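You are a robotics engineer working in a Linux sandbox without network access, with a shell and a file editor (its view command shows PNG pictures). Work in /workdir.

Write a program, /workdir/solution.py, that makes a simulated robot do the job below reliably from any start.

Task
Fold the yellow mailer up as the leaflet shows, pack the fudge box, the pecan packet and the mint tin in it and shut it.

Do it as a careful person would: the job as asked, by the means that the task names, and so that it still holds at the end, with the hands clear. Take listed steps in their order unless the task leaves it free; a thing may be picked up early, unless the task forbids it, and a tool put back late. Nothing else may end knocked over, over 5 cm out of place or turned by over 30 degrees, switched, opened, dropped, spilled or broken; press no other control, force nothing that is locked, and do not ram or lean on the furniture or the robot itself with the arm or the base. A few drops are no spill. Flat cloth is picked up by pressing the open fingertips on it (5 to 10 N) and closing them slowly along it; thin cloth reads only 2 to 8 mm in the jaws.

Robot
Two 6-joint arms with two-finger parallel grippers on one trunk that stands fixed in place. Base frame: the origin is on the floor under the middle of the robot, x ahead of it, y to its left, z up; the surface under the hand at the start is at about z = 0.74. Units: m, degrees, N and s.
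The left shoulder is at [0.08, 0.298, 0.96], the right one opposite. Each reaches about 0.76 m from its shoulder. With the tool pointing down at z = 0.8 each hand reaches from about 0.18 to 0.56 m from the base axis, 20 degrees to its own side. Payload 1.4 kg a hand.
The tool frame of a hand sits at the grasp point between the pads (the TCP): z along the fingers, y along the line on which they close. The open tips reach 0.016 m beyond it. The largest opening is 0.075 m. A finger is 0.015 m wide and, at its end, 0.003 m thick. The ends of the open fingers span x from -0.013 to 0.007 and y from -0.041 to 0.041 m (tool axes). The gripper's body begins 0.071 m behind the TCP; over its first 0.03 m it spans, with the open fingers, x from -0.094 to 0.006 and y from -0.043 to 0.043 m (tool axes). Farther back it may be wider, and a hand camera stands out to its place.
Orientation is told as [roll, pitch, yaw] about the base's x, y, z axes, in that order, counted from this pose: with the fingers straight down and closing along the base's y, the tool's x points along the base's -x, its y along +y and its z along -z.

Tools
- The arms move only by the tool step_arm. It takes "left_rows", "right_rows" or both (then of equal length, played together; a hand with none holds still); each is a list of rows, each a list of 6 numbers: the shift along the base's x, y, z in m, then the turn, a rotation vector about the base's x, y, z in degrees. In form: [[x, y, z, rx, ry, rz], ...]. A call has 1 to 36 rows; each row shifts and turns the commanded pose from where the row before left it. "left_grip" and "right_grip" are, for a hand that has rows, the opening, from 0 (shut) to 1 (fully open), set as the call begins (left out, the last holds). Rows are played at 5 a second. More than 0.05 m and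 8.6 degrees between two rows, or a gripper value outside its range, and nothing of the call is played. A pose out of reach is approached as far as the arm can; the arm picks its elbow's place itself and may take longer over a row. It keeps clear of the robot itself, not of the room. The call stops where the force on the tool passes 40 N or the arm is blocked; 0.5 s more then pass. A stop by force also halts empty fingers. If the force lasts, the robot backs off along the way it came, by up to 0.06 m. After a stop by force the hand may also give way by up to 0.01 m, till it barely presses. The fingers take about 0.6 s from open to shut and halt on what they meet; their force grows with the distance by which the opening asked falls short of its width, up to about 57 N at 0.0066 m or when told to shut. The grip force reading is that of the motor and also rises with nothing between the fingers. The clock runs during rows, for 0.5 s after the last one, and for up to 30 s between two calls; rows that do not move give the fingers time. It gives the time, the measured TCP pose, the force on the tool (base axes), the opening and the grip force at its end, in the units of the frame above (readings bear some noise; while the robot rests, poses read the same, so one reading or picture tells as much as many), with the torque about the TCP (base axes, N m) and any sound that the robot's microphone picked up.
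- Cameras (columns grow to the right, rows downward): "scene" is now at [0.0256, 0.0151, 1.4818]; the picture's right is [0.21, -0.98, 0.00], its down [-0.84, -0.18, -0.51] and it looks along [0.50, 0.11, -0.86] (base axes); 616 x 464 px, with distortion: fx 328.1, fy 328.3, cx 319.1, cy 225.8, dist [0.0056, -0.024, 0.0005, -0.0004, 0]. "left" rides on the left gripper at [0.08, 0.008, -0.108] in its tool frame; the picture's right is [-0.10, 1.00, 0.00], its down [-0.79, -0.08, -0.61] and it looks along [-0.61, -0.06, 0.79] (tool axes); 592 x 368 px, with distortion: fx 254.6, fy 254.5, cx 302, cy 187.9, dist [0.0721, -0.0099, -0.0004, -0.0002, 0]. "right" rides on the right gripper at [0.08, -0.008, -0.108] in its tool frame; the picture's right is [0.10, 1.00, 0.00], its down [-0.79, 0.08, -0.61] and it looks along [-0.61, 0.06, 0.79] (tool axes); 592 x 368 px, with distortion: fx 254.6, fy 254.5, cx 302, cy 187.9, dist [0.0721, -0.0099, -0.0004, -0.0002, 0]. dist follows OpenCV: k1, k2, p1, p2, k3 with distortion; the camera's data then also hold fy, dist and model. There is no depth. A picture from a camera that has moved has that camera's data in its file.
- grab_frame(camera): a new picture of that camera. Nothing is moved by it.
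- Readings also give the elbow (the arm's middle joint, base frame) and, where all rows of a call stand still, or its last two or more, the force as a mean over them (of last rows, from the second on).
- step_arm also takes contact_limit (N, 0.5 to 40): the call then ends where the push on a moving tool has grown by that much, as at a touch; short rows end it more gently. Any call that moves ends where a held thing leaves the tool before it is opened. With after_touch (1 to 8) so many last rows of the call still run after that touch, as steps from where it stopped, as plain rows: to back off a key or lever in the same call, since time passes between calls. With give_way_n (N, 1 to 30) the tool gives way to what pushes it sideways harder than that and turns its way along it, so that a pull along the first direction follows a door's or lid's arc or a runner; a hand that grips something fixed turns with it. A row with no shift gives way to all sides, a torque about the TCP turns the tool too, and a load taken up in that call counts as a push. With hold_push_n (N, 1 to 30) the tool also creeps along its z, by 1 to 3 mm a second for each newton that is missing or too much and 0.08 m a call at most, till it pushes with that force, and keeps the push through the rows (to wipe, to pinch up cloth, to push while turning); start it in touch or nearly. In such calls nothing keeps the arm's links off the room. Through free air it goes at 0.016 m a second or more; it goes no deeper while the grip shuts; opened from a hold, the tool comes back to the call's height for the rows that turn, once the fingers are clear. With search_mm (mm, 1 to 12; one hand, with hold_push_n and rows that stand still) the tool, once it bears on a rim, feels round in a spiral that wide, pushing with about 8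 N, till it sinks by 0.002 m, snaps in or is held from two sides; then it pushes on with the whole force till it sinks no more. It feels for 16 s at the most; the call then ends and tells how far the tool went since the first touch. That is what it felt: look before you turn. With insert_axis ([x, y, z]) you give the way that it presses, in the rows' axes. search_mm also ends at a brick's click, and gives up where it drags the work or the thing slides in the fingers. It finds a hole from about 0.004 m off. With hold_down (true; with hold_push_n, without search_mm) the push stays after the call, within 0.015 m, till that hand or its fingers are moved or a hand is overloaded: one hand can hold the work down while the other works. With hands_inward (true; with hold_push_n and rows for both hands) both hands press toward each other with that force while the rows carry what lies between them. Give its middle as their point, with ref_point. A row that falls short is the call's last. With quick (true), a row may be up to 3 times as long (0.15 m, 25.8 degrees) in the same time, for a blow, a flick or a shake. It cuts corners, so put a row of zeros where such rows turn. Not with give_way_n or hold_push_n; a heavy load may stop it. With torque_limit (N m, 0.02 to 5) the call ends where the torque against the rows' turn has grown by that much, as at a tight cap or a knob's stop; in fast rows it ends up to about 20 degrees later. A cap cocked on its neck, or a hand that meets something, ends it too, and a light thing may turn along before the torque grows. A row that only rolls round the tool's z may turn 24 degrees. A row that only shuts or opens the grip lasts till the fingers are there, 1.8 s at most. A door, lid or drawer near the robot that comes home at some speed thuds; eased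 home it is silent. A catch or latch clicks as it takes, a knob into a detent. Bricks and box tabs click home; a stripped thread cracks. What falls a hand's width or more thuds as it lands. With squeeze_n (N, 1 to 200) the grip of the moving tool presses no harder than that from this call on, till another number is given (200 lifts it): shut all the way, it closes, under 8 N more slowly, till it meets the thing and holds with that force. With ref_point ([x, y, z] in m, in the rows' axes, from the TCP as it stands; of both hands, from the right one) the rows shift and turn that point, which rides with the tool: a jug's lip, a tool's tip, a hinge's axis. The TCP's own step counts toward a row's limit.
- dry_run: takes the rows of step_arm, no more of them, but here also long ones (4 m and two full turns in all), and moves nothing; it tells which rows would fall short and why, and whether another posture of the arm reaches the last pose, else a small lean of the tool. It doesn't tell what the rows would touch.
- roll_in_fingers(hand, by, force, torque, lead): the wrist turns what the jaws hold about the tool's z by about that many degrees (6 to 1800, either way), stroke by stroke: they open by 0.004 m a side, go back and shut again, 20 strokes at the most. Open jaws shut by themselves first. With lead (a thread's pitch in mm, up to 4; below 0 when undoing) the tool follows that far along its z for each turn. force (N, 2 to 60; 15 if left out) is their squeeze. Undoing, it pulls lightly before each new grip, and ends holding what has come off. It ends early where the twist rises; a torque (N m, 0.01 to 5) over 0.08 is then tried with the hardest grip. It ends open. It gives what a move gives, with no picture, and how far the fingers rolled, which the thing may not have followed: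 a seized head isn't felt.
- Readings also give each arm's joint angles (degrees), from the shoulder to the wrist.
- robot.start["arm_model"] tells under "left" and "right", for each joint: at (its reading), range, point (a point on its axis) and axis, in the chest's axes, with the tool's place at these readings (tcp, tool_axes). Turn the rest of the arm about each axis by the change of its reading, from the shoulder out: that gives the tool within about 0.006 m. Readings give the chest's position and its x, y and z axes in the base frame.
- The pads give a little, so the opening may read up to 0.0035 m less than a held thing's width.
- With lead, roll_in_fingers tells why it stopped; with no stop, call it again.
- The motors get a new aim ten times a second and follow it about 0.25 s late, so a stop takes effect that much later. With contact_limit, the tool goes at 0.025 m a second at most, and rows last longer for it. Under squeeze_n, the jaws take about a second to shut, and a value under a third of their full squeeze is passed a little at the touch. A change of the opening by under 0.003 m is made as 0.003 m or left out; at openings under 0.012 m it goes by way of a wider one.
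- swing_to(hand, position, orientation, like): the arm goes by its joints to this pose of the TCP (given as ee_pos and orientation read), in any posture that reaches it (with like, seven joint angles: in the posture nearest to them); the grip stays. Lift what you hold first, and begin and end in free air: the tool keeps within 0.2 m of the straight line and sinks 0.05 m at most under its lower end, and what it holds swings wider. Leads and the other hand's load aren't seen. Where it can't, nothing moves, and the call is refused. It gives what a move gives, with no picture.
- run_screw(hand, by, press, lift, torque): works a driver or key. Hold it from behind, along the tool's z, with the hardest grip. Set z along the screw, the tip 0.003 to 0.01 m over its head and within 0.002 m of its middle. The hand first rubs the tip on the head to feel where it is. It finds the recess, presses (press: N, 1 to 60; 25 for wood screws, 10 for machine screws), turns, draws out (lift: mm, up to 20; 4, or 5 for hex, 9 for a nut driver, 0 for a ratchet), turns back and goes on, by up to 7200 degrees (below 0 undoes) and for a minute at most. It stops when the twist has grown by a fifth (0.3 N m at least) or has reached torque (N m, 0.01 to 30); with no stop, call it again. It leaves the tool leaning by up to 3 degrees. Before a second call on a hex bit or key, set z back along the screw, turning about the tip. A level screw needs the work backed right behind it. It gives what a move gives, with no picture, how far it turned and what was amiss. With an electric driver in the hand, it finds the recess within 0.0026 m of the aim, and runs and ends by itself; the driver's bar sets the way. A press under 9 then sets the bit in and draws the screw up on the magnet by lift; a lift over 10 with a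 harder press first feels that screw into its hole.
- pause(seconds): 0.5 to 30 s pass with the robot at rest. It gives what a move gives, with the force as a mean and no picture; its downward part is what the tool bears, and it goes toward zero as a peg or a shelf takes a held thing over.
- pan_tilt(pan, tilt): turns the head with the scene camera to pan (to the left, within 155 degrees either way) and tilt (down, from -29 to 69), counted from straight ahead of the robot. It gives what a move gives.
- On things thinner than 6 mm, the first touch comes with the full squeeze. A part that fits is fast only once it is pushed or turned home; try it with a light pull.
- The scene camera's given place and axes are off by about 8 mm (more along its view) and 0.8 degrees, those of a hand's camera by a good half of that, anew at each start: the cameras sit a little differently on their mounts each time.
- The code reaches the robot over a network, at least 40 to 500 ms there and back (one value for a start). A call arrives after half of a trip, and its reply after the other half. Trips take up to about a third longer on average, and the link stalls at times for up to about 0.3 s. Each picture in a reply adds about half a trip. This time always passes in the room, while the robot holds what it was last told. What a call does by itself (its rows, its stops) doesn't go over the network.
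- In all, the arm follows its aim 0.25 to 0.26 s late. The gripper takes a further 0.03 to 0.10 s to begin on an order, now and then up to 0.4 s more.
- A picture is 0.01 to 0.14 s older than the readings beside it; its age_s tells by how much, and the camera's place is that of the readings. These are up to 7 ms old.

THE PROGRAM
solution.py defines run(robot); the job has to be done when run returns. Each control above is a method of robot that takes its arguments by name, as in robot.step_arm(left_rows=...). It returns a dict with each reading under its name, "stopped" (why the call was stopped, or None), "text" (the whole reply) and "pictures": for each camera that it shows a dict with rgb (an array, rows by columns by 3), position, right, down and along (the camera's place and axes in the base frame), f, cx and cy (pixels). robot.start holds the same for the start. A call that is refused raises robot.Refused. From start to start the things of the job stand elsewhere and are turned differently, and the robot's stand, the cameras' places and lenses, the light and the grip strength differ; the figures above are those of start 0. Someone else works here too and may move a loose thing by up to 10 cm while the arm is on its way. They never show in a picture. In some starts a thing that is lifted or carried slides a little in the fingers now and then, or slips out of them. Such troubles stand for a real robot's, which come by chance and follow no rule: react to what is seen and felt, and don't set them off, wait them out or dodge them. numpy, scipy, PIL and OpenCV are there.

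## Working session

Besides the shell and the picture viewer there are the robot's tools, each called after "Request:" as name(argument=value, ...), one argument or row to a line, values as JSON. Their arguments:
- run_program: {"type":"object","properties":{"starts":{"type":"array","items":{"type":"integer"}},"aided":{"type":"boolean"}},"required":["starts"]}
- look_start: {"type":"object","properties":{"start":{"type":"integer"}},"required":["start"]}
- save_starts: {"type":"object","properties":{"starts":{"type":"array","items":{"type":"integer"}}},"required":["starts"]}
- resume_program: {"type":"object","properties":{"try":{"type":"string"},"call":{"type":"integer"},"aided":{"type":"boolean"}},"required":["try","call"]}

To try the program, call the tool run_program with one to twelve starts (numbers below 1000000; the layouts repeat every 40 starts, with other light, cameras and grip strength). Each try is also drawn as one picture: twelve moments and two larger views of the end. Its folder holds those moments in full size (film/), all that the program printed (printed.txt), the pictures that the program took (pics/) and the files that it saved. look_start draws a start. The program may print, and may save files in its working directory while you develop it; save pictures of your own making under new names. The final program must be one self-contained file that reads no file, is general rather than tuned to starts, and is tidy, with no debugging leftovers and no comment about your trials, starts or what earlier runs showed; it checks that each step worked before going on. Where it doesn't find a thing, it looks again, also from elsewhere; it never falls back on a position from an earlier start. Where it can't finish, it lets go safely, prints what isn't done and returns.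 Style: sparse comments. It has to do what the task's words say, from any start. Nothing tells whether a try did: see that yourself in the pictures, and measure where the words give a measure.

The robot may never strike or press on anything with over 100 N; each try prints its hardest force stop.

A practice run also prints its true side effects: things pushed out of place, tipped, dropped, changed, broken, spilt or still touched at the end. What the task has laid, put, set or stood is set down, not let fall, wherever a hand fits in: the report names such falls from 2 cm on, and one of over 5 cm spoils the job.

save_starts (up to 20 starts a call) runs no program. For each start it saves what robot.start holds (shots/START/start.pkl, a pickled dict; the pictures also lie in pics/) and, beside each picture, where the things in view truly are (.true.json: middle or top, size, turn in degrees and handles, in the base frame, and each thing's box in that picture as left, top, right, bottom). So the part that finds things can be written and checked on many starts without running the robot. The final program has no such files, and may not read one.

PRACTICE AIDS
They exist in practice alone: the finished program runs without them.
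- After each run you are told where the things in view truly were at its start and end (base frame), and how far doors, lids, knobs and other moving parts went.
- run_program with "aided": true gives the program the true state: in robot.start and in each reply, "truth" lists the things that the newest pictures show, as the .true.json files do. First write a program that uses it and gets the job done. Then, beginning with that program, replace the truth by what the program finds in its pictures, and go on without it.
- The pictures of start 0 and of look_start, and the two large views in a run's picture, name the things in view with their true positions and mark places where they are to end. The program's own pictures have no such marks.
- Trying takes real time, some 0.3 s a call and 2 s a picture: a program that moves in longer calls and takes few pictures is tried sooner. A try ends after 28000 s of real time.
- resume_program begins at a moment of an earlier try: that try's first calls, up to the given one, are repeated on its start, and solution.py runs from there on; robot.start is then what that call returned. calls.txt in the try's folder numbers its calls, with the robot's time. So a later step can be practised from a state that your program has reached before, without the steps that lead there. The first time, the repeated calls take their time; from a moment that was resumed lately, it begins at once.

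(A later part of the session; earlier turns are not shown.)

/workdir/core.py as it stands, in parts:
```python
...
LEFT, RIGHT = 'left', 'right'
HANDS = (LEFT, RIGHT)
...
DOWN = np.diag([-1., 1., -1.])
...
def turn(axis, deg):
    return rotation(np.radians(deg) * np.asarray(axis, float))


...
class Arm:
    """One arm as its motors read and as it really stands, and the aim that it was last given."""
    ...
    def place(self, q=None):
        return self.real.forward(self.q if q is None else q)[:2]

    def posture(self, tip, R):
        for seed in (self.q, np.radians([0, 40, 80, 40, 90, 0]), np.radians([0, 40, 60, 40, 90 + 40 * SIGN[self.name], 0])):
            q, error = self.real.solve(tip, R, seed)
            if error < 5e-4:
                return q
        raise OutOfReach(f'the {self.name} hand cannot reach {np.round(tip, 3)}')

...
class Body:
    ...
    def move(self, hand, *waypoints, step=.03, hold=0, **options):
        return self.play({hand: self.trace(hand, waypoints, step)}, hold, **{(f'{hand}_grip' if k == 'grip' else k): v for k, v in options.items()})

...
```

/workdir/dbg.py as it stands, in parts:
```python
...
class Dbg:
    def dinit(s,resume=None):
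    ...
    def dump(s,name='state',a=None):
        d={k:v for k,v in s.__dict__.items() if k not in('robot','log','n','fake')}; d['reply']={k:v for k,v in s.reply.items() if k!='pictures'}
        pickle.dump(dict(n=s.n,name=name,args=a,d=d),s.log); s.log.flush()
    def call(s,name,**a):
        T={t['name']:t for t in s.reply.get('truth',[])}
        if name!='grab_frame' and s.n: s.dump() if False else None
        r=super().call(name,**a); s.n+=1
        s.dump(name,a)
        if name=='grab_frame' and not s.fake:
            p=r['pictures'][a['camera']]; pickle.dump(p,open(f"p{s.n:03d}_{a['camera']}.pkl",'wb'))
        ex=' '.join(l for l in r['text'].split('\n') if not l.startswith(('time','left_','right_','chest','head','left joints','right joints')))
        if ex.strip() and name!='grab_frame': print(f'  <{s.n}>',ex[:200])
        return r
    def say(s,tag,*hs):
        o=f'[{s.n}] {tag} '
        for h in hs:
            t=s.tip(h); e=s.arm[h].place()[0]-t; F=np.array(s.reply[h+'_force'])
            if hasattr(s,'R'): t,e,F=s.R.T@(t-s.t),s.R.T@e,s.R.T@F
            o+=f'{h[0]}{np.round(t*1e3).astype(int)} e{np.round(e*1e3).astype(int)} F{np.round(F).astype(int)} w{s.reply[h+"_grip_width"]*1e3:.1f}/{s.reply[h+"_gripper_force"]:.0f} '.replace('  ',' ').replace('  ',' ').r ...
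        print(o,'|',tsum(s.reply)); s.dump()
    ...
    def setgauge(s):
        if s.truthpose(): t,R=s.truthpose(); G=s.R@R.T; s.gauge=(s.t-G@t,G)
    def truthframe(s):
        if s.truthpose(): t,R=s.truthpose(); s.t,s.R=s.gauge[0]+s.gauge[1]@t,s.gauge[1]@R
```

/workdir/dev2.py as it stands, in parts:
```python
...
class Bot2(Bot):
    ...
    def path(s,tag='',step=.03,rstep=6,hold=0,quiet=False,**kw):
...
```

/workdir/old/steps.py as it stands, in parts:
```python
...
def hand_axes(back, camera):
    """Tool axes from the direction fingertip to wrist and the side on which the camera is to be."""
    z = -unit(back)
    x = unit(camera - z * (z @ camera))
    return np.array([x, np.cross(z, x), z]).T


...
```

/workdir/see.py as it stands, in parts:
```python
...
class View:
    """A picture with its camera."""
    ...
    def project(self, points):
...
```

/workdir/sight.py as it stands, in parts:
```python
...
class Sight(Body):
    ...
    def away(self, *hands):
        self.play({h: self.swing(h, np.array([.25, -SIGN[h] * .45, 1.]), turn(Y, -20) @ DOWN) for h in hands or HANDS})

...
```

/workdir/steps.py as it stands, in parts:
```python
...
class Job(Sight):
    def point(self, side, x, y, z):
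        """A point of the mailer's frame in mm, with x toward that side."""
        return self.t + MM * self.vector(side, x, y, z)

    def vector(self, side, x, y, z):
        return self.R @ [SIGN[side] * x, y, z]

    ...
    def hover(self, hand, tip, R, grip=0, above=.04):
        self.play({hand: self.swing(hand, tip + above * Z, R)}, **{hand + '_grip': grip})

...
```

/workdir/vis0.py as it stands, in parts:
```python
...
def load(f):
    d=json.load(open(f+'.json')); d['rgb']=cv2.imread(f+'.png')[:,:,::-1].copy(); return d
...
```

View /workdir/tmp/a.png

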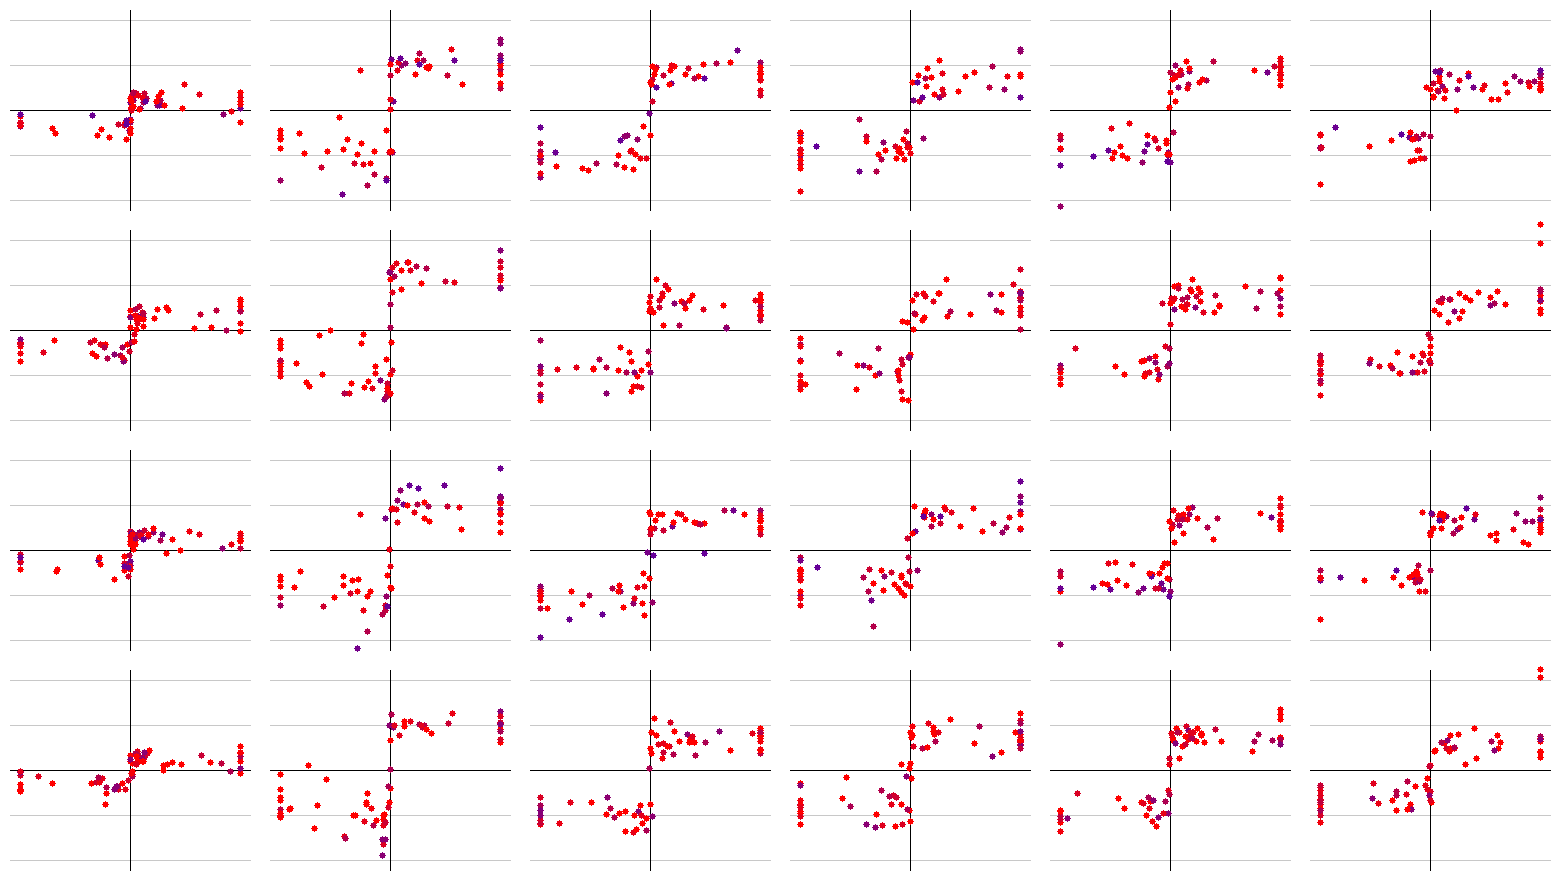

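```bash
cd /workdir; cat > tmp/an6.py <<'E'
import sys; sys.path.insert(0,'/workdir')
from dbg import *
np.set_printoptions(precision=2,suppress=True,linewidth=220)
D=pickle.load(open('tmp/fr.pkl','rb'))
for k,r in D.items():
    e=r[:,3]; print(k,'mean',e.mean(0),'sd',e.std(0),'lag1',np.array([np.corrcoef(e[1:,j],e[:-1,j])[0,1] for j in range(6)]))
    print('   F',np.array([np.linalg.lstsq(np.c_[r[:,4,j],np.ones(len(r))],r[:,1,j],rcond=None)[0][0] for j in range(6)]))
r=D['034_start3','left']
for x in r[:28]: print(x[0].round(),'mv',x[2],'drag',x[4].round(1),'err',x[3])
E
python3 tmp/an6.py
```

```text
('034_start3', 'left') mean [-0.08  0.02 -0.1  -0.1  -0.04 -0.12] sd [0.17 0.32 0.26 0.31 0.3  0.25] lag1 [ 0.56  0.08  0.24 -0.03  0.04  0.38]
   F [0.28 1.01 0.91 0.79 0.87 0.68]
('034_start3', 'right') mean [-0.05  0.16 -0.21 -0.12 -0.02 -0.03] sd [0.2  0.37 0.29 0.32 0.23 0.32] lag1 [ 0.33  0.48  0.15  0.08  0.18 -0.02]
   F [0.38 1.1  0.77 0.77 0.81 0.77]
('034_start23', 'left') mean [-0.03 -0.01 -0.23  0.04 -0.02 -0.05] sd [0.13 0.33 0.25 0.29 0.26 0.25] lag1 [0.25 0.14 0.31 0.04 0.2  0.29]
   F [0.31 1.   0.86 0.74 0.72 0.64]
('034_start23', 'right') mean [-0.05  0.02 -0.16 -0.01 -0.03  0.04] sd [0.15 0.35 0.21 0.28 0.24 0.35] lag1 [0.34 0.27 0.29 0.03 0.31 0.29]
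   F [0.28 0.98 0.84 0.79 0.85 0.65]
[  3.  26.  97.  57.  87. -26.] mv [ 45.33  40.51 -11.66 -12.69  10.43  14.37] drag [ 1.  1. -1. -1.  1.  1.] err [-0.07 -0.54  0.08  0.14  0.09  0.09]
[  3.  25.  97.  56.  87. -27.] mv [ 0.14 -0.74  0.29 -0.2  -0.01 -0.65] drag [ 1. -1.  1. -1.  1. -1.] err [ 0.14 -0.38  0.16  0.22  0.15  0.15]
[  4.  22. 103.  54.  88. -22.] mv [ 0.29 -3.15  5.7  -2.04  0.49  4.49] drag [ 1. -1.  1. -1.  1.  1.] err [ 0.11 -0.23 -0.12  0.12  0.11 -0.11]
[  3.  20. 105.  54.  87. -22.] mv [-0.28 -1.64  1.75 -0.72 -0.59 -0.28] drag [-1. -1.  1. -1. -1. -1.] err [-0.07 -0.14  0.12 -0.12 -0.16 -0.34]
[  4.  23. 105.  48.  92. -17.] mv [ 0.66  2.61  0.61 -5.81  4.76  5.88] drag [ 1.  1.  1. -1.  1.  1.] err [ 0.1  -0.27 -0.03 -0.18  0.28 -0.  ]
[  4.  23. 105.  48.  92. -16.] mv [ 0.05 -0.01  0.1  -0.14  0.2   0.15] drag [ 1.  1.  1. -1.  1.  1.] err [ 0.05 -0.26 -0.13 -0.04  0.08 -0.15]
[ -8.  36.  77.  72.  56. -12.] mv [-12.03  12.56 -27.88  23.87 -36.39   4.14] drag [-1.  1. -1.  1. -1.  1.] err [-0.08  0.55 -0.28  0.63 -1.45 -0.09]
[ -8.  36.  77.  72.  55. -13.] mv [-0.08  0.11 -0.6   0.63 -1.32 -0.55] drag [-1.  -1.  -1.  -0.6 -1.  -1. ] err [-0.17  0.1   0.15 -0.24 -0.47  0.11]
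[-7. 36. 76. 71. 55. -7.] mv [ 1.24  0.55 -1.21 -1.24  0.89  5.66] drag [ 1.  1. -1. -1.  1.  1.] err [-0.16 -0.03  0.23 -0.01  0.18  0.06]
[-6. 37. 75. 72. 55. -7.] mv [ 0.48  0.69 -1.06  1.36 -0.1   0.58] drag [ 1.  1. -1.  1. -1.  1.] err [-0.23  0.01  0.25 -0.39 -0.24 -0.2 ]
[-5. 43. 66. 81. 54. -5.] mv [ 1.36  6.51 -8.75  8.89 -1.19  1.99] drag [ 1.  1. -1.  1. -1.  1.] err [-0.17  0.12 -0.21  0.12 -0.23 -0.23]
[  6.  44.  67.  75.  59. -47.] mv [ 10.84   0.17   1.    -6.18   4.44 -42.21] drag [ 1.   0.3  1.  -1.   1.  -1. ] err [-0.22 -0.15 -0.21  0.18  0.16 -0.08]
[  6.  44.  67.  75.  59. -48.] mv [ 0.03  0.06 -0.08  0.17 -0.11 -1.  ] drag [ 1.   1.   0.2  0.1 -1.  -1. ] err [-0.09  0.08 -0.25  0.17 -0.31  0.15]
[  4.  47.  62.  81.  56. -52.] mv [-1.75  2.91 -4.35  6.05 -2.85 -4.34] drag [-1.  1. -1.  1. -1. -1.] err [ 0.15  0.06 -0.13 -0.41 -0.21  0.37]
[  4.  44.  66.  79.  56. -52.] mv [ 0.01 -2.19  3.96 -2.33 -0.04  0.24] drag [-1.  -1.   1.  -1.  -1.   0.7] err [ 0.07 -0.84  0.52 -0.66 -0.47  0.38]
[  4.  34.  82.  64.  56. -47.] mv [ -0.04 -10.18  15.09 -14.76   0.24   4.74] drag [-1. -1.  1. -1.  1.  1.] err [-0.   -0.52  0.26 -0.31  0.31 -0.11]
[ -5.  10. 116.  49.  85.  13.] mv [ -8.99 -24.44  34.03 -15.62  29.1   59.81] drag [-1. -1.  1. -1.  1.  1.] err [-0.07  0.19  0.05  0.    0.15 -0.27]
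[ -5.   9. 118.  47.  86.  13.] mv [ 0.23 -0.95  2.45 -1.14  0.88  0.42] drag [ 1. -1.  1. -1.  1.  1.] err [ 0.05 -0.13  0.22 -0.19  0.25  0.02]
[ -4.   6. 117.  50.  83.  16.] mv [ 0.44 -2.88 -0.89  2.53 -2.65  2.81] drag [ 1. -1. -1.  1. -1.  1.] err [-0.25  0.14 -0.08  0.06 -0.37 -0.49]
[ -4.   7. 116.  51.  82.  15.] mv [ 0.09  1.14 -0.71  0.99 -0.74 -0.46] drag [ 1.  1. -1.  1. -1. -1.] err [-0.29 -0.25 -0.17  0.05  0.07 -0.33]
[ -7.  -5. 126.  45.  80.  14.] mv [ -3.42 -11.72   9.33  -5.58  -2.19  -1.78] drag [-1. -1.  1. -1. -1. -1.] err [-0.25  0.59  0.15 -0.42 -0.31  0.06]
[ 21.   8. 121.  38.  88.  15.] mv [28.58 12.23 -4.29 -6.96  7.99  1.22] drag [ 1.  1. -1. -1.  1.  1.] err [-0.55  0.01 -0.43  0.06 -0.13 -0.74]
[ 21.   9. 120.  39.  88.  14.] mv [-0.03  1.66 -1.48  0.76 -0.2  -0.76] drag [ 1.   1.  -1.   1.  -0.7 -1. ] err [-0.51 -0.08 -0.18 -0.15 -0.19 -0.37]
[ 20.   5. 122.  37.  86.  14.] mv [-1.52 -4.18  2.19 -2.03 -2.28  0.32] drag [-1. -1.  1. -1. -1.  1.] err [-0.29  0.54 -0.05 -0.01 -0.11 -0.31]
[ 19.   4. 124.  37.  86.  15.] mv [-0.2  -1.53  1.62 -0.34 -0.17  0.68] drag [-1. -1.  1. -1. -1.  1.] err [-0.37  0.07 -0.01  0.05 -0.28 -0.48]
[ 21.   1. 125.  42.  93.  17.] mv [ 1.57 -2.15  0.89  5.09  7.05  2.4 ] drag [ 1. -1.  1.  1.  1.  1.] err [-0.15  0.18 -0.23  0.06  0.11 -0.28]
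[ 21.   2. 125.  42.  93.  18.] mv [ 0.06  0.06 -0.04  0.12  0.1   0.16] drag [ 1. -1.  1.  1.  1.  1.] err [-0.21  0.12 -0.19 -0.06  0.01 -0.45]
[ 22.  28.  90.  40.  86. -29.] mv [  0.76  26.71 -34.37  -2.36  -7.05 -46.18] drag [ 1.  1. -1. -1. -1. -1.] err [-0.01 -0.12 -0.11  0.49  0.05 -0.11]
```

```bash
cd /workdir; cat > solution.py <<'E'
import sys; sys.path.insert(0,'/workdir')
from dbg import *
from steps import *
class B(Dbg,Job):
    def span(s,hand,hinge,inward,length,camera,d=.008,gap=.008,N=10,sq=6,top=35,rate=5):
        w=min(.075,length+d+gap)
        axis=np.cross(Z,inward)
        R0=hand_axes(Z,camera)
        inner=hinge+d*inward+.0027*Z
        def pose(a,w,n,out=0,dz=0):
            T=turn(axis,a); lever=T@inward*(w/2+.0015)
            return inner+.0015*inward-lever+dz*Z,T@R0,np.r_[-(n+out)*Z,np.cross(lever,-(n-out)*Z)]
        a0=-np.degrees(.0035/w)
        tip,R,_=pose(a0,w,0)
        s.hover(hand,tip,R,grip=w/.075); s.move(hand,(tip+.009*Z,),step=.02,hold=1)
        s.move(hand,pose(a0,w,1,0,-.002),pose(a0,w,N,0,-.002),step=.004,hold=1)
        s.move(hand,pose(a0,length+d,N,0,-.002),step=.002,hold=8,grip=0,squeeze_n=sq); s.say('caught',hand)
        w=s.reply[hand+'_grip_width']
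        s.move(hand,*[pose(a,w,N,0,-.002) for a in np.linspace(0,top,int(top/rate)+1)],step=.01); s.say(f'rolled',hand)
        s.move(hand,pose(top,w+.012,0,0,.003),grip=min(1,(w+.012)/.075),hold=1,squeeze_n=200)
        s.move(hand,pose(0,w+.012,0,0,.05)); s.say('off')
        s.truthframe()
def run(robot):
    b=B(robot); b.dinit(('023',25)); b.setgauge()
    for h,y,sq in((LEFT,-82,6),(LEFT,82,3)):
        for i in range(2):
            print(h,y,sq); b.span(h,b.point(h,90,y,0),b.vector(h,-1,0,0),.0483,b.vector(h,0,-1,0),sq=sq)
    for i in range(3):
        print('front'); b.span(LEFT,b.point(LEFT,35,-54,0),b.vector(LEFT,0,1,0),.065,b.vector(LEFT,-1,0,0),d=.005,top=30)
    b.away(LEFT)
    for h,y,sq in((RIGHT,-82,10),):
        for i in range(2):
            print(h,y,sq); b.span(h,b.point(h,90,y,0),b.vector(h,-1,0,0),.0483,b.vector(h,0,-1,0),sq=sq,N=16)
E
python3 fake.py | tail -3
```

```text
[74] off  | M[0.4, 0.108, 0.741] y-89 t0 
right -82 10
[79] caught r[147 -99 -44] e[-37 17 43] F[0 0 0] w74.9/0  | M[0.4, 0.108, 0.741] y-89 t0 Traceback (most recent call last):
  File "/workdir/fake.py", line 27, in <module>
    os.chdir('/workdir/tmp'); f=Fake(int(sys.argv[1]) if len(sys.argv)>1 else 0); runpy.run_path('/workdir/solution.py')['run'](f); print('ok t',f.t)
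                                                                                  ~~~~~~~~~~~~~~~~~~~~~~~~~~~~~~~~~~~~~~~~~~~~~^^^
  File "/workdir/solution.py", line 33, in run
    print(h,y,sq); b.span(h,b.point(h,90,y,0),b.vector(h,-1,0,0),.0483,b.vector(h,0,-1,0),sq=sq,N=16)
                   ~~~~~~^^^^^^^^^^^^^^^^^^^^^^^^^^^^^^^^^^^^^^^^^^^^^^^^^^^^^^^^^^^^^^^^^^^^^^^^^^^^
  File "/workdir/solution.py", line 19, in span
    s.move(hand,*[pose(a,w,N,0,-.002) for a in np.linspace(0,top,int(top/rate)+1)],step=.01); s.say(f'rolled',hand)
    ~~~~~~^^^^^^^^^^^^^^^^^^^^^^^^^^^^^^^^^^^^^^^^^^^^^^^^^^^^^^^^^^^^^^^^^^^^^^^^^^^^^^^^^^
  File "/workdir/core.py", line 165, in move
    return self.play({hand: self.trace(hand, waypoints, step)}, hold, **{(f'{hand}_grip' if k == 'grip' else k): v for k, v in options.items()})
                            ~~~~~~~~~~^^^^^^^^^^^^^^^^^^^^^^^
  File "/workdir/core.py", line 159, in trace
    raise OutOfReach(f'the {hand} hand cannot reach {np.round(goal[0], 3)}')
core.OutOfReach: the right hand cannot reach [0.33 0.   0.76]
```

```bash
cd /workdir; python3 - <<'E'
s=open('solution.py').read()
s=s.replace("    b.away(LEFT)\n","").replace("print(h,y,sq); b.span(h,b.point(h,90,y,0),b.vector(h,-1,0,0),.0483,b.vector(h,0,-1,0),sq=sq,N=16)","print(h,y,sq); b.span(LEFT,b.point(h,90,y,0),b.vector(h,-1,0,0),.0483,b.vector(h,0,-1,0),sq=sq,N=16)")
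open('solution.py','w').write(s)
E
python3 fake.py | tail -1
```

```text
ok t 113.90000000000002
```

Request:
resume_program(
  try="023_start0",
  call=25,
  aided=true,
)

```text
start 0: the program ran to its end; ended at 190 s after 63 calls; force stops 0; side effects: none; picture: runs/035_start0/film.png
truly, at the start (base frame, m): yellow mailer middle [0.4, 0.108, 0.741], turned -89.0 degrees; fudge box middle [0.301, 0.407, 0.749], turned -158.0 degrees; yellow mailer inside top [0.404, 0.108, 0.743], turned -89.0 degrees; pecan packet middle [0.553, 0.327, 0.748], turned -106.0 degrees; mint tin middle [0.438, -0.321, 0.748], turned 178.0 degrees; yellow mailer right front ear middle [0.317, -0.007, 0.741], turned to -0.0 degrees (shut 90.0, open 0.0); yellow mailer left front ear middle [0.313, 0.22, 0.741], turned to -0.0 degrees (shut 90.0, open 0.0); yellow mailer right outer wall middle [0.402, -0.018, 0.741], turned to -0.0 degrees (shut 90.0, open 0.0); yellow mailer front wall middle [0.314, 0.106, 0.741], turned to 0.0 degrees (shut 90.0, open 0.0); yellow mailer right wall top middle [0.403, -0.054, 0.741], turned to 0.0 degrees (shut 90.0, open 0.0); yellow mailer left wall top middle [0.398, 0.27, 0.741], turned to 0.0 degrees (shut 90.0, open 0.0); yellow mailer right inner wall middle [0.403, -0.089, 0.741], turned to 0.0 degrees (shut 90.0, open 0.0); yellow mailer left inner wall middle [0.397, 0.305, 0.741], turned to 0.0 degrees (shut 90.0, open 0.0); yellow mailer left outer wall middle [0.398, 0.234, 0.741], turned to -0.0 degrees (shut 90.0, open 0.0); yellow mailer left back ear middle [0.483, 0.223, 0.741], turned to 0.0 degrees (shut 90.0, open 0.0); yellow mailer right back ear middle [0.487, -0.004, 0.741], turned to 0.0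 degrees (shut 90.0, open 0.0)
truly, at the end (base frame, m): yellow mailer middle [0.406, 0.119, 0.742], turned -90.0 degrees; fudge box middle [0.301, 0.407, 0.749], turned -158.0 degrees; yellow mailer inside top [0.41, 0.119, 0.743], turned -90.0 degrees; pecan packet middle [0.553, 0.327, 0.748], turned -106.0 degrees; mint tin middle [0.438, -0.321, 0.748], turned 178.0 degrees; yellow mailer right front ear middle [0.326, 0.006, 0.759], turned to 23.5 degrees (shut 90.0, open 0.0); yellow mailer right outer wall middle [0.407, -0.007, 0.742], turned to 0.6 degrees (shut 90.0, open 0.0); yellow mailer right wall top middle [0.407, -0.043, 0.743], turned to -0.1 degrees (shut 90.0, open 0.0); yellow mailer right inner wall middle [0.408, -0.078, 0.743], turned to -0.0 degrees (shut 90.0, open 0.0); yellow mailer front wall middle [0.321, 0.118, 0.751], turned to 16.7 degrees (shut 90.0, open 0.0); yellow mailer right back ear middle [0.492, 0.006, 0.742], turned to 0.0 degrees (shut 90.0, open 0.0); yellow mailer back wall middle [0.493, 0.12, 0.742], turned to -0.4 degrees (shut 90.0, open 0.0); yellow mailer left front ear middle [0.323, 0.231, 0.757], turned to 17.3 degrees (shut 90.0, open 0.0); yellow mailer right lid wing middle [0.579, 0.014, 0.742], turned to 0.0 degrees (shut 90.0, open 0.0); yellow mailer left outer wall middle [0.405, 0.245, 0.742], turned to 0.1 degrees (shut 90.0, open 0.0); yellow mailer lid middle [0.578, 0.12, 0.742], turned to -0.1 degrees (shut 90.0, open 0.0)
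truly, parts that move: yellow mailer right front ear turns from 90 (shut) to 0 (open) degrees: -0 at the start, -0 to 55.3 on the way, 23.5 at the end; yellow mailer left front ear turns from 90 (shut) to 0 (open) degrees: -0 at the start, -0 to 44.4 on the way, 17.3 at the end; yellow mailer right outer wall turns from 90 (shut) to 0 (open) degrees: -0 at the start, -0 to 2.2 on the way, 0.6 at the end; yellow mailer front wall turns from 90 (shut) to 0 (open) degrees: 0 at the start, 0 to 51.6 on the way, 16.7 at the end; yellow mailer right wall top turns from 90 (shut) to 0 (open) degrees: 0 at the start, -0.1 to 0 on the way, -0.1 at the end; yellow mailer left wall top turns from 90 (shut) to 0 (open) degrees: 0 at the start, -0.1 to 0 on the way, -0.1 at the end; yellow mailer right inner wall turns from 90 (shut) to 0 (open) degrees: 0 at the start, 0 to 0 on the way, -0 at the end; yellow mailer left inner wall turns from 90 (shut) to 0 (open) degrees: 0 at the start, 0 to 0 on the way, -0 at the end
left -82 6
[29] caught l[-115 -85 3] e[5 3 -4] F[-2 0 16] w52.6/11  | M[0.4, 0.109, 0.742] y-89 t0 
[30] rolled l[-104 -83 15] e[1 1 2] F[-1 0 8] w23.8/0  | M[0.401, 0.108, 0.742] y-89 t0 
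[32] off  | M[0.4, 0.107, 0.742] y-89 t0 lfe=6 
left -82 6
[36] caught l[-115 -86 3] e[5 4 -3] F[-3 -1 17] w53.0/10  | M[0.4, 0.109, 0.742] y-89 t0 lfe=6 
[37] rolled l[-108 -86 21] e[4 4 -5] F[-1 -1 12] w45.6/10  | M[0.4, 0.107, 0.742] y-89 t0 lfe=44 
[39] off  | M[0.4, 0.107, 0.742] y-89 t0 lfe=17 
left 82 3
[43] caught l[-115 79 4] e[5 3 -5] F[-2 -3 14] w58.9/2  | M[0.4, 0.108, 0.742] y-89 t0 lfe=17 
[44] rolled l[-99 82 14] e[-7 0 5] F[2 1 9] w16.8/0  | M[0.402, 0.111, 0.742] y-89 t0 lfe=17 
[46] off  | M[0.401, 0.111, 0.742] y-89 t0 lfe=17 
left 82 3
[50] caught l[-115 81 4] e[5 1 -5] F[-3 -1 14] w61.6/3  | M[0.401, 0.112, 0.742] y-89 t0 lfe=17 
[51] rolled l[-99 83 13] e[-8 -1 6] F[0 -2 7] w13.3/0  | M[0.402, 0.116, 0.742] y-88 t0 lfe=17 lbe=1 
[53] off  | M[0.4, 0.115, 0.742] y-88 t0 lfe=17 lbe=1 
front
[57] caught l[-39 -89 3] e[4 5 -4] F[-2 -3 20] w65.9/7  | M[0.4, 0.115, 0.742] y-88 t0 lfe=17 lbe=1 
[58] rolled l[-38 -77 17] e[3 0 1] F[-1 1 10] w37.4/0  | M[0.397, 0.115, 0.741] y-88 t0 F=9 lfe=17 lbe=1 
[60] off  | M[0.397, 0.114, 0.742] y-87 t0 F=9 lfe=17 lbe=1 
front
[64] caught l[-39 -90 3] e[4 6 -4] F[-2 -3 19] w62.0/8  | M[0.397, 0.114, 0.742] y-88 t0 F=10 lfe=17 lbe=1 
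[65] rolled l[-40 -83 22] e[5 8 -6] F[-1 -2 13] w61.2/4  | M[0.397, 0.114, 0.741] y-88 t0 F=43 lfe=17 lbe=1 
[67] off  | M[0.397, 0.114, 0.742] y-88 t0 F=16 lfe=17 lbe=1 
front
[71] caught l[-39 -89 3] e[4 5 -4] F[-3 -4 20] w61.2/9  | M[0.397, 0.114, 0.742] y-88 t0 F=17 lfe=17 lbe=1 
[72] rolled l[-39 -83 24] e[4 8 -7] F[-1 -1 14] w56.2/14  | M[0.397, 0.114, 0.741] y-88 t0 F=52 lfe=17 lbe=1 
[74] off  | M[0.399, 0.113, 0.742] y-88 t0 F=22 lfe=17 lbe=1 
right -82 10
[78] caught l[112 -83 5] e[-2 1 -6] F[2 0 17] w57.7/14  | M[0.4, 0.112, 0.752] y-88 t11 F=11 lfe=17 ro=2 
[79] rolled l[104 -82 19] e[1 0 -1] F[1 0 15] w45.6/16  | M[0.401, 0.118, 0.752] y-89 t11 F=11 B=-1 lfe=17 rfe=38 lbe=1 ro=2 
[81] off  | M[0.403, 0.118, 0.742] y-88 t0 F=17 lfe=17 rfe=16 
right -82 10
[85] caught l[112 -85 5] e[-2 3 -6] F[1 1 19] w56.2/10  | M[0.403, 0.115, 0.752] y-89 t12 F=12 lfe=17 rfe=16 ro=2 
[86] rolled l[106 -84 18] e[-1 2 0] F[2 0 14] w44.5/12  | M[0.404, 0.119, 0.752] y-89 t11 F=11 B=-1 lfe=17 rfe=55 lbe=1 ro=2 
[88] off  | M[0.406, 0.119, 0.742] y-90 t0 F=17 lfe=17 rfe=24
```

```bash
cd /workdir; cat > solution.py <<'E'
import sys; sys.path.insert(0,'/workdir')
from dbg import *
from steps import *
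class B(Dbg,Job):
    def span(s,hand,hinge,inward,length,camera,d=.008,gap=.008,N=12,sq=8,top=40,rate=6):
        w0=min(.075,length+d+gap)
        axis=np.cross(Z,inward)
        R0=hand_axes(Z,camera)
        inner=hinge+d*inward+.0007*Z
        def pose(a,w,n=N):
            T=turn(axis,a); lever=T@inward*(w/2+.0015)
            return inner+.0015*inward-lever,T@R0,np.r_[-n*Z,np.cross(lever,-n*Z)]
        a0=-np.degrees(.0035/w0)
        tip,R,_=pose(a0,w0)
        s.hover(hand,tip,R,grip=w0/.075); s.move(hand,(tip+.011*Z,),step=.02,hold=1)
        s.move(hand,pose(a0,w0,1),pose(a0,w0),step=.004,hold=1)
        for k in range(4):
            s.move(hand,pose(a0,length+d),step=.002,hold=6,grip=(length-.012)/.075,squeeze_n=sq); s.say('caught',hand)
            w=s.reply[hand+'_grip_width']
            s.move(hand,*[pose(a,w) for a in np.linspace(0,top,int(top/rate)+1)],step=.01); s.say(f'rolled',hand)
            held=s.reply[hand+'_gripper_force']>2
            s.move(hand,pose(top,w0),pose(a0,w0),grip=w0/.075,step=.01,hold=1); s.say('back',hand)
            if held: break
        s.move(hand,pose(a0,length),step=.002,hold=3,grip=0,squeeze_n=14); s.say('caught',hand)
        s.move(hand,pose(20,length*.8),step=.004,hold=1); s.say('roll',hand)
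        for i in range(3):
            w=s.reply[hand+'_grip_width']
            s.move(hand,pose(10 if i==0 else 0,w*.5),step=.004,hold=3); s.say('close',hand)
        s.move(hand,(s.tip(hand)+.002*Z,None,0*Z),squeeze_n=200,grip=0,hold=4); s.say('pinch',hand)
def run(robot):
    b=B(robot); b.dinit(('023',25)); b.setgauge()
    h=LEFT
    b.span(h,b.point(h,90,82,0),b.vector(h,-1,0,0),.0483,b.vector(h,0,-1,0))
    tip,R=b.arm[h].place()
    b.move(h,(tip+[-.03,-.1,0],),step=.015,hold=1); b.say('drag',h)
    c=b.t+[-.03,-.1,0]; tip,R=b.arm[h].place()
    for A in ((10,20,30,40),(30,20,10,0)):
        b.move(h,*[(c+turn(Z,a)@(tip-c),turn(Z,a)@R) for a in A],step=.02,hold=1); b.say('rot',h)
    b.truthframe()
    c=b.point(h,0,54,1.35); ax=b.R@X
    for A in ((10,20,),(30,40,50)):
        b.move(h,*[(c+turn(ax,a)@(tip-c),turn(ax,a)@R,-1*Z) for a in A],step=.02,hold=1); b.say('lift',h)
    b.call('pause',seconds=2); b.say('wait',h)
    b.call('grab_frame',camera='scene')
E
python3 fake.py | tail -1
```

```text
ok t 59.2
```

Request:
resume_program(
  try="023_start0",
  call=25,
  aided=true,
)

```text
start 0: the program crashed; ended at 69 s after 4 calls; force stops 0; side effects: care box back is still touched; care box left back ear is still touched; picture: runs/036_start0/film.png
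truly, at the start (base frame, m): yellow mailer middle [0.4, 0.108, 0.741], turned -89.0 degrees; fudge box middle [0.301, 0.407, 0.749], turned -158.0 degrees; yellow mailer inside top [0.404, 0.108, 0.743], turned -89.0 degrees; pecan packet middle [0.553, 0.327, 0.748], turned -106.0 degrees; mint tin middle [0.438, -0.321, 0.748], turned 178.0 degrees; yellow mailer right front ear middle [0.317, -0.007, 0.741], turned to -0.0 degrees (shut 90.0, open 0.0); yellow mailer left front ear middle [0.313, 0.22, 0.741], turned to -0.0 degrees (shut 90.0, open 0.0); yellow mailer right outer wall middle [0.402, -0.018, 0.741], turned to -0.0 degrees (shut 90.0, open 0.0); yellow mailer front wall middle [0.314, 0.106, 0.741], turned to 0.0 degrees (shut 90.0, open 0.0); yellow mailer right wall top middle [0.403, -0.054, 0.741], turned to 0.0 degrees (shut 90.0, open 0.0); yellow mailer left wall top middle [0.398, 0.27, 0.741], turned to 0.0 degrees (shut 90.0, open 0.0); yellow mailer right inner wall middle [0.403, -0.089, 0.741], turned to 0.0 degrees (shut 90.0, open 0.0); yellow mailer left inner wall middle [0.397, 0.305, 0.741], turned to 0.0 degrees (shut 90.0, open 0.0); yellow mailer left outer wall middle [0.398, 0.234, 0.741], turned to -0.0 degrees (shut 90.0, open 0.0); yellow mailer left back ear middle [0.483, 0.223, 0.741], turned to 0.0 degrees (shut 90.0, open 0.0); yellow mailer right back ear middle [0.487, -0.004, 0.741], turned to 0.0 degrees (shut 90.0, open 0.0)
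truly, at the end (base frame, m): yellow mailer middle [0.4, 0.109, 0.742], turned -89.0 degrees; fudge box middle [0.301, 0.407, 0.749], turned -158.0 degrees; yellow mailer inside top [0.404, 0.109, 0.743], turned -89.0 degrees; pecan packet middle [0.553, 0.327, 0.748], turned -106.0 degrees; mint tin middle [0.438, -0.321, 0.748], turned 178.0 degrees; yellow mailer left back ear middle [0.483, 0.224, 0.742], turned to 0.1 degrees (shut 90.0, open 0.0); yellow mailer left outer wall middle [0.398, 0.235, 0.742], turned to 0.1 degrees (shut 90.0, open 0.0); yellow mailer left lid wing middle [0.57, 0.218, 0.742], turned to 0.0 degrees (shut 90.0, open 0.0); yellow mailer left wall top middle [0.398, 0.271, 0.742], turned to -0.0 degrees (shut 90.0, open 0.0); yellow mailer back wall middle [0.487, 0.111, 0.741], turned to 0.1 degrees (shut 90.0, open 0.0); yellow mailer left inner wall middle [0.397, 0.306, 0.742], turned to -0.0 degrees (shut 90.0, open 0.0); yellow mailer lid middle [0.572, 0.112, 0.741], turned to 0.0 degrees (shut 90.0, open 0.0); yellow mailer left front ear middle [0.313, 0.221, 0.742], turned to 0.0 degrees (shut 90.0, open 0.0); yellow mailer front wall middle [0.314, 0.108, 0.742], turned to -0.0 degrees (shut 90.0, open 0.0); yellow mailer tuck flap middle [0.653, 0.114, 0.742], turned to -0.0 degrees (shut 90.0, open 0.0); yellow mailer right back ear middle [0.487, -0.003, 0.742], turned to 0.0 degrees (shut 90.0, open 0.0)
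truly, parts that move: yellow mailer right front ear turns from 90 (shut) to 0 (open) degrees: -0 at the start, -0 to -0 on the way, -0 at the end; yellow mailer left front ear turns from 90 (shut) to 0 (open) degrees: -0 at the start, -0 to -0 on the way, 0 at the end; yellow mailer right outer wall turns from 90 (shut) to 0 (open) degrees: -0 at the start, -0 to -0 on the way, -0 at the end; yellow mailer front wall turns from 90 (shut) to 0 (open) degrees: 0 at the start, 0 to 0 on the way, -0 at the end; yellow mailer right wall top turns from 90 (shut) to 0 (open) degrees: 0 at the start, 0 to 0 on the way, 0 at the end; yellow mailer left wall top turns from 90 (shut) to 0 (open) degrees: 0 at the start, 0 to 0 on the way, -0 at the end; yellow mailer right inner wall turns from 90 (shut) to 0 (open) degrees: 0 at the start, 0 to 0 on the way, 0 at the end; yellow mailer left inner wall turns from 90 (shut) to 0 (open) degrees: 0 at the start, 0 to 0 on the way, -0 at the end
[29] caught l[-113 80 4] e[3 2 -5] F[-1 -3 16] w59.3/5  | M[0.4, 0.109, 0.742] y-89 t0 
Traceback (most recent call last):
  File "solution.py", line 33, in run
    b.span(h,b.point(h,90,82,0),b.vector(h,-1,0,0),.0483,b.vector(h,0,-1,0))
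    ~~~~~~^^^^^^^^^^^^^^^^^^^^^^^^^^^^^^^^^^^^^^^^^^^^^^^^^^^^^^^^^^^^^^^^^^
  File "solution.py", line 20, in span
    s.move(hand,*[pose(a,w) for a in np.linspace(0,top,int(top/rate)+1)],step=.01); s.say(f'rolled',hand)
    ~~~~~~^^^^^^^^^^^^^^^^^^^^^^^^^^^^^^^^^^^^^^^^^^^^^^^^^^^^^^^^^^^^^^^^^^^^^^^^
  File "/workdir/core.py", line 165, in move
    return self.play({hand: self.trace(hand, waypoints, step)}, hold, **{(f'{hand}_grip' if k == 'grip' else k): v for k, v in options.items()})
                            ~~~~~~~~~~^^^^^^^^^^^^^^^^^^^^^^^
  File "/workdir/core.py", line 159, in trace
    raise OutOfReach(f'the {hand} hand cannot reach {np.round(goal[0], 3)}')
core.OutOfReach: the left hand cannot reach [0.485 0.226 0.761]
```

```bash
cd /workdir; cat > tmp/reach1.py <<'E'
import sys; sys.path.insert(0,'/workdir')
from dbg import *
from steps import *
st=pickle.load(open('/workdir/shots/0/start.pkl','rb'))
A={h:Arm(st,h) for h in HANDS}
def margin(h,tip,R):
    try: q=A[h].posture(tip,R)
    except OutOfReach: return -1,None
    c=A[h].real; return np.degrees(np.minimum(q-c.low,c.high-q).min()),np.degrees(q).round()
if __name__=='__main__':
  for p in((.485,.2),(.46,.09),(.42,.09),(.40,.165),(.33,.04)):
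    for lean in(0,15):
        print(p,lean,[ (a,margin(LEFT,np.array([*p,.743]),turn(X,a)@turn(Y,-lean)@DOWN)[1]) for a in(0,30,45)])
  print('front')
  for x in(.30,.33,.36,.39):
    for lean in(0,15):
        print(x,lean,[ (a,margin(LEFT,np.array([x,.04,.743]),turn(Y,a)@turn(X,-lean)@turn(Z,-90)@DOWN)[1]) for a in(-50,0,30,45)])
E
python3 tmp/reach1.py | sed 's/array//g'
```

```text
(0.485, 0.2) 0 [(0, ([12., 59., 68., 53., 90., 12.])), (30, ([ 22.,  75.,  42.,  76., 118.,  25.])), (45, None)]
(0.485, 0.2) 15 [(0, ([13., 45., 94., 26., 93., 13.])), (30, ([ 25.,  57.,  77.,  44., 123.,  20.])), (45, ([ 29.,  68.,  63.,  58., 136.,  27.]))]
(0.46, 0.09) 0 [(0, ([25., 62., 62., 56., 90., 25.])), (30, None), (45, None)]
(0.46, 0.09) 15 [(0, ([28., 48., 88., 31., 97., 27.])), (30, ([ 38.,  68.,  54.,  64., 123.,  35.])), (45, None)]
(0.42, 0.09) 0 [(0, ([28., 53., 79., 48., 90., 28.])), (30, ([ 37.,  78.,  36.,  85., 114.,  41.])), (45, None)]
(0.42, 0.09) 15 [(0, ([ 31.,  42., 100.,  25.,  98.,  30.])), (30, ([ 41.,  61.,  69.,  58., 122.,  39.])), (45, ([ 44.,  78.,  42.,  83., 132.,  47.]))]
(0.4, 0.165) 0 [(0, ([19., 44., 97., 39., 90., 19.])), (30, ([ 31.,  59.,  75.,  63., 115.,  34.])), (45, ([ 35.,  72.,  56.,  81., 126.,  44.]))]
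(0.4, 0.165) 15 [(0, ([ 22.,  33., 116.,  17.,  96.,  21.])), (30, ([ 34.,  47.,  96.,  41., 123.,  32.])), (45, ([ 39.,  59.,  81.,  58., 134.,  40.]))]
(0.33, 0.04) 0 [(0, ([40., 44., 96., 40., 90., 40.])), (30, ([ 48.,  68.,  57.,  78., 109.,  52.])), (45, None)]
(0.33, 0.04) 15 [(0, ([ 45.,  35., 112.,  22., 100.,  44.])), (30, ([ 53.,  57.,  76.,  62., 120.,  53.])), (45, ([ 56.,  75.,  49.,  87., 127.,  61.]))]
front
0.3 0 [(-50, ([ 72.,  41., 130., -11., 137., -27.])), (0, ([ 52.,  41., 103.,  36.,  90., -38.])), (30, ([ 42.,  62.,  69.,  72.,  70., -52.])), (45, None)]
0.3 15 [(-50, ([ 69.,  38., 146., -43., 127., -41.])), (0, ([ 47.,  32., 118.,  19.,  80., -42.])), (30, ([ 37.,  53.,  85.,  57.,  60., -53.])), (45, ([ 34.,  69.,  63.,  80.,  53., -60.]))]
0.33 0 [(-50, ([ 67.,  42., 128., -15., 135., -34.])), (0, ([ 48.,  44.,  97.,  39.,  90., -42.])), (30, ([ 40.,  68.,  56.,  79.,  71., -54.])), (45, None)]
0.33 15 [(-50, ([ 63.,  39., 144., -45., 123., -47.])), (0, ([ 43.,  35., 112.,  23.,  79., -46.])), (30, ([ 35.,  58.,  75.,  63.,  61., -55.])), (45, None)]
0.36 0 [(-50, ([ 62.,  43., 126., -18., 133., -40.])), (0, ([ 45.,  48.,  89.,  43.,  90., -45.])), (30, None), (45, None)]
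0.36 15 [(-50, ([ 58.,  40., 141., -45., 120., -51.])), (0, ([ 40.,  39., 105.,  26.,  79., -49.])), (30, ([ 33.,  64.,  62.,  71.,  61., -58.])), (45, None)]
0.39 0 [(-50, ([ 58.,  44., 123., -20., 130., -44.])), (0, ([ 42.,  52.,  81.,  47.,  90., -48.])), (30, None), (45, None)]
0.39 15 [(-50, ([ 54.,  42., 137., -45., 116., -55.])), (0, ([ 38.,  43.,  97.,  31.,  78., -51.])), (30, ([ 31.,  73.,  45.,  81.,  62., -60.])), (45, None)]
```

```bash
cd /workdir; cat tmp/tab2.py; ls shots/5 shots/5/pics
```

```text
import json,glob,pickle,numpy as np
from collections import defaultdict
acc=defaultdict(list)
for i in range(40):
    T={}
    for c in ['scene','left','right']:
        for t in json.load(open(f'shots/{i}/pics/000_{c}.true.json'))['things']: T[t['name']]=t
    m=T['yellow mailer']
    if 'yellow peg' in T: print(i,T['yellow peg'])
    a=T.get('yellow mailer left front ear')
    fw=T.get('yellow mailer front wall')
    yaw=np.radians(m['yaw'])
    if 'yellow mailer left inner wall' in T and 'yellow mailer right inner wall' in T:
        d=np.array(T['yellow mailer right inner wall']['handles'][0])-np.array(T['yellow mailer left inner wall']['handles'][0])
        yaw=np.arctan2(d[1],d[0])
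    R=np.array([[np.cos(yaw),-np.sin(yaw),0],[np.sin(yaw),np.cos(yaw),0],[0,0,1]])
    c=np.array(m['centre'])
    for n,t in T.items():
        if n.startswith('yellow mailer '):
            for k in ['centre','pivot','top']:
                if k in t: acc[n,k].append(R.T@(np.array(t[k])-c))
            if 'handles' in t: acc[n,'handles'].append(R.T@(np.array(t['handles'][0])-c))
            if 'axis' in t: acc[n,'axis'].append(R.T@np.array(t['axis']))
            if 'shut_open' in t: acc[n,'so'].append(t['shut_open']+[t['now']])
            if 'size' in t: acc[n,'size'].append(t['size'])
for k in sorted(acc):
    v=np.array(acc[k]); print(k,len(v),np.round(v.mean(0),4),np.round(v.std(0),4))
shots/5:
pics
start.pkl

shots/5/pics:
000_left.json
000_left.png
000_left.true.json
000_right.json
000_right.png
000_right.true.json
000_scene.json
000_scene.png
000_scene.true.json
```

```bash
cd /workdir; cat > tmp/top.py <<'E'
import sys; sys.path.insert(0,'/workdir')
from see import *
import pickle
ims=[]
for s in range(40):
    st=pickle.load(open(f'/workdir/shots/{s}/start.pkl','rb')); v=View(st['pictures']['scene'])
    c=.0045; y,x=np.meshgrid(np.arange(.7,-.7,-c),np.arange(1.0,0.05,-c))
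    px=v.project(np.stack([x,y,np.full(x.shape,.74)],-1)).astype(np.float32)
    im=cv2.remap(v.rgb[...,::-1].copy(),px[...,0],px[...,1],cv2.INTER_LINEAR); im=np.uint8(255*(im/255.)**.7)
    P=lambda x,y:(int((.7-y)/c),int((1-x)/c))
    for X_ in(.2,.4,.6,.8):
        for Y_ in(-.4,-.2,0,.2,.4): cv2.circle(im,P(X_,Y_),1,(0,255,0),-1)
    cv2.putText(im,str(s),(3,15),0,.6,(0,0,255),2); ims.append(im)
for k in range(2): cv2.imwrite(f'tmp/m{k}.png',np.vstack([np.hstack(ims[20*k+5*i:20*k+5*i+5]) for i in range(4)]))
E
python3 tmp/top.py
```

```text
(no output)
```

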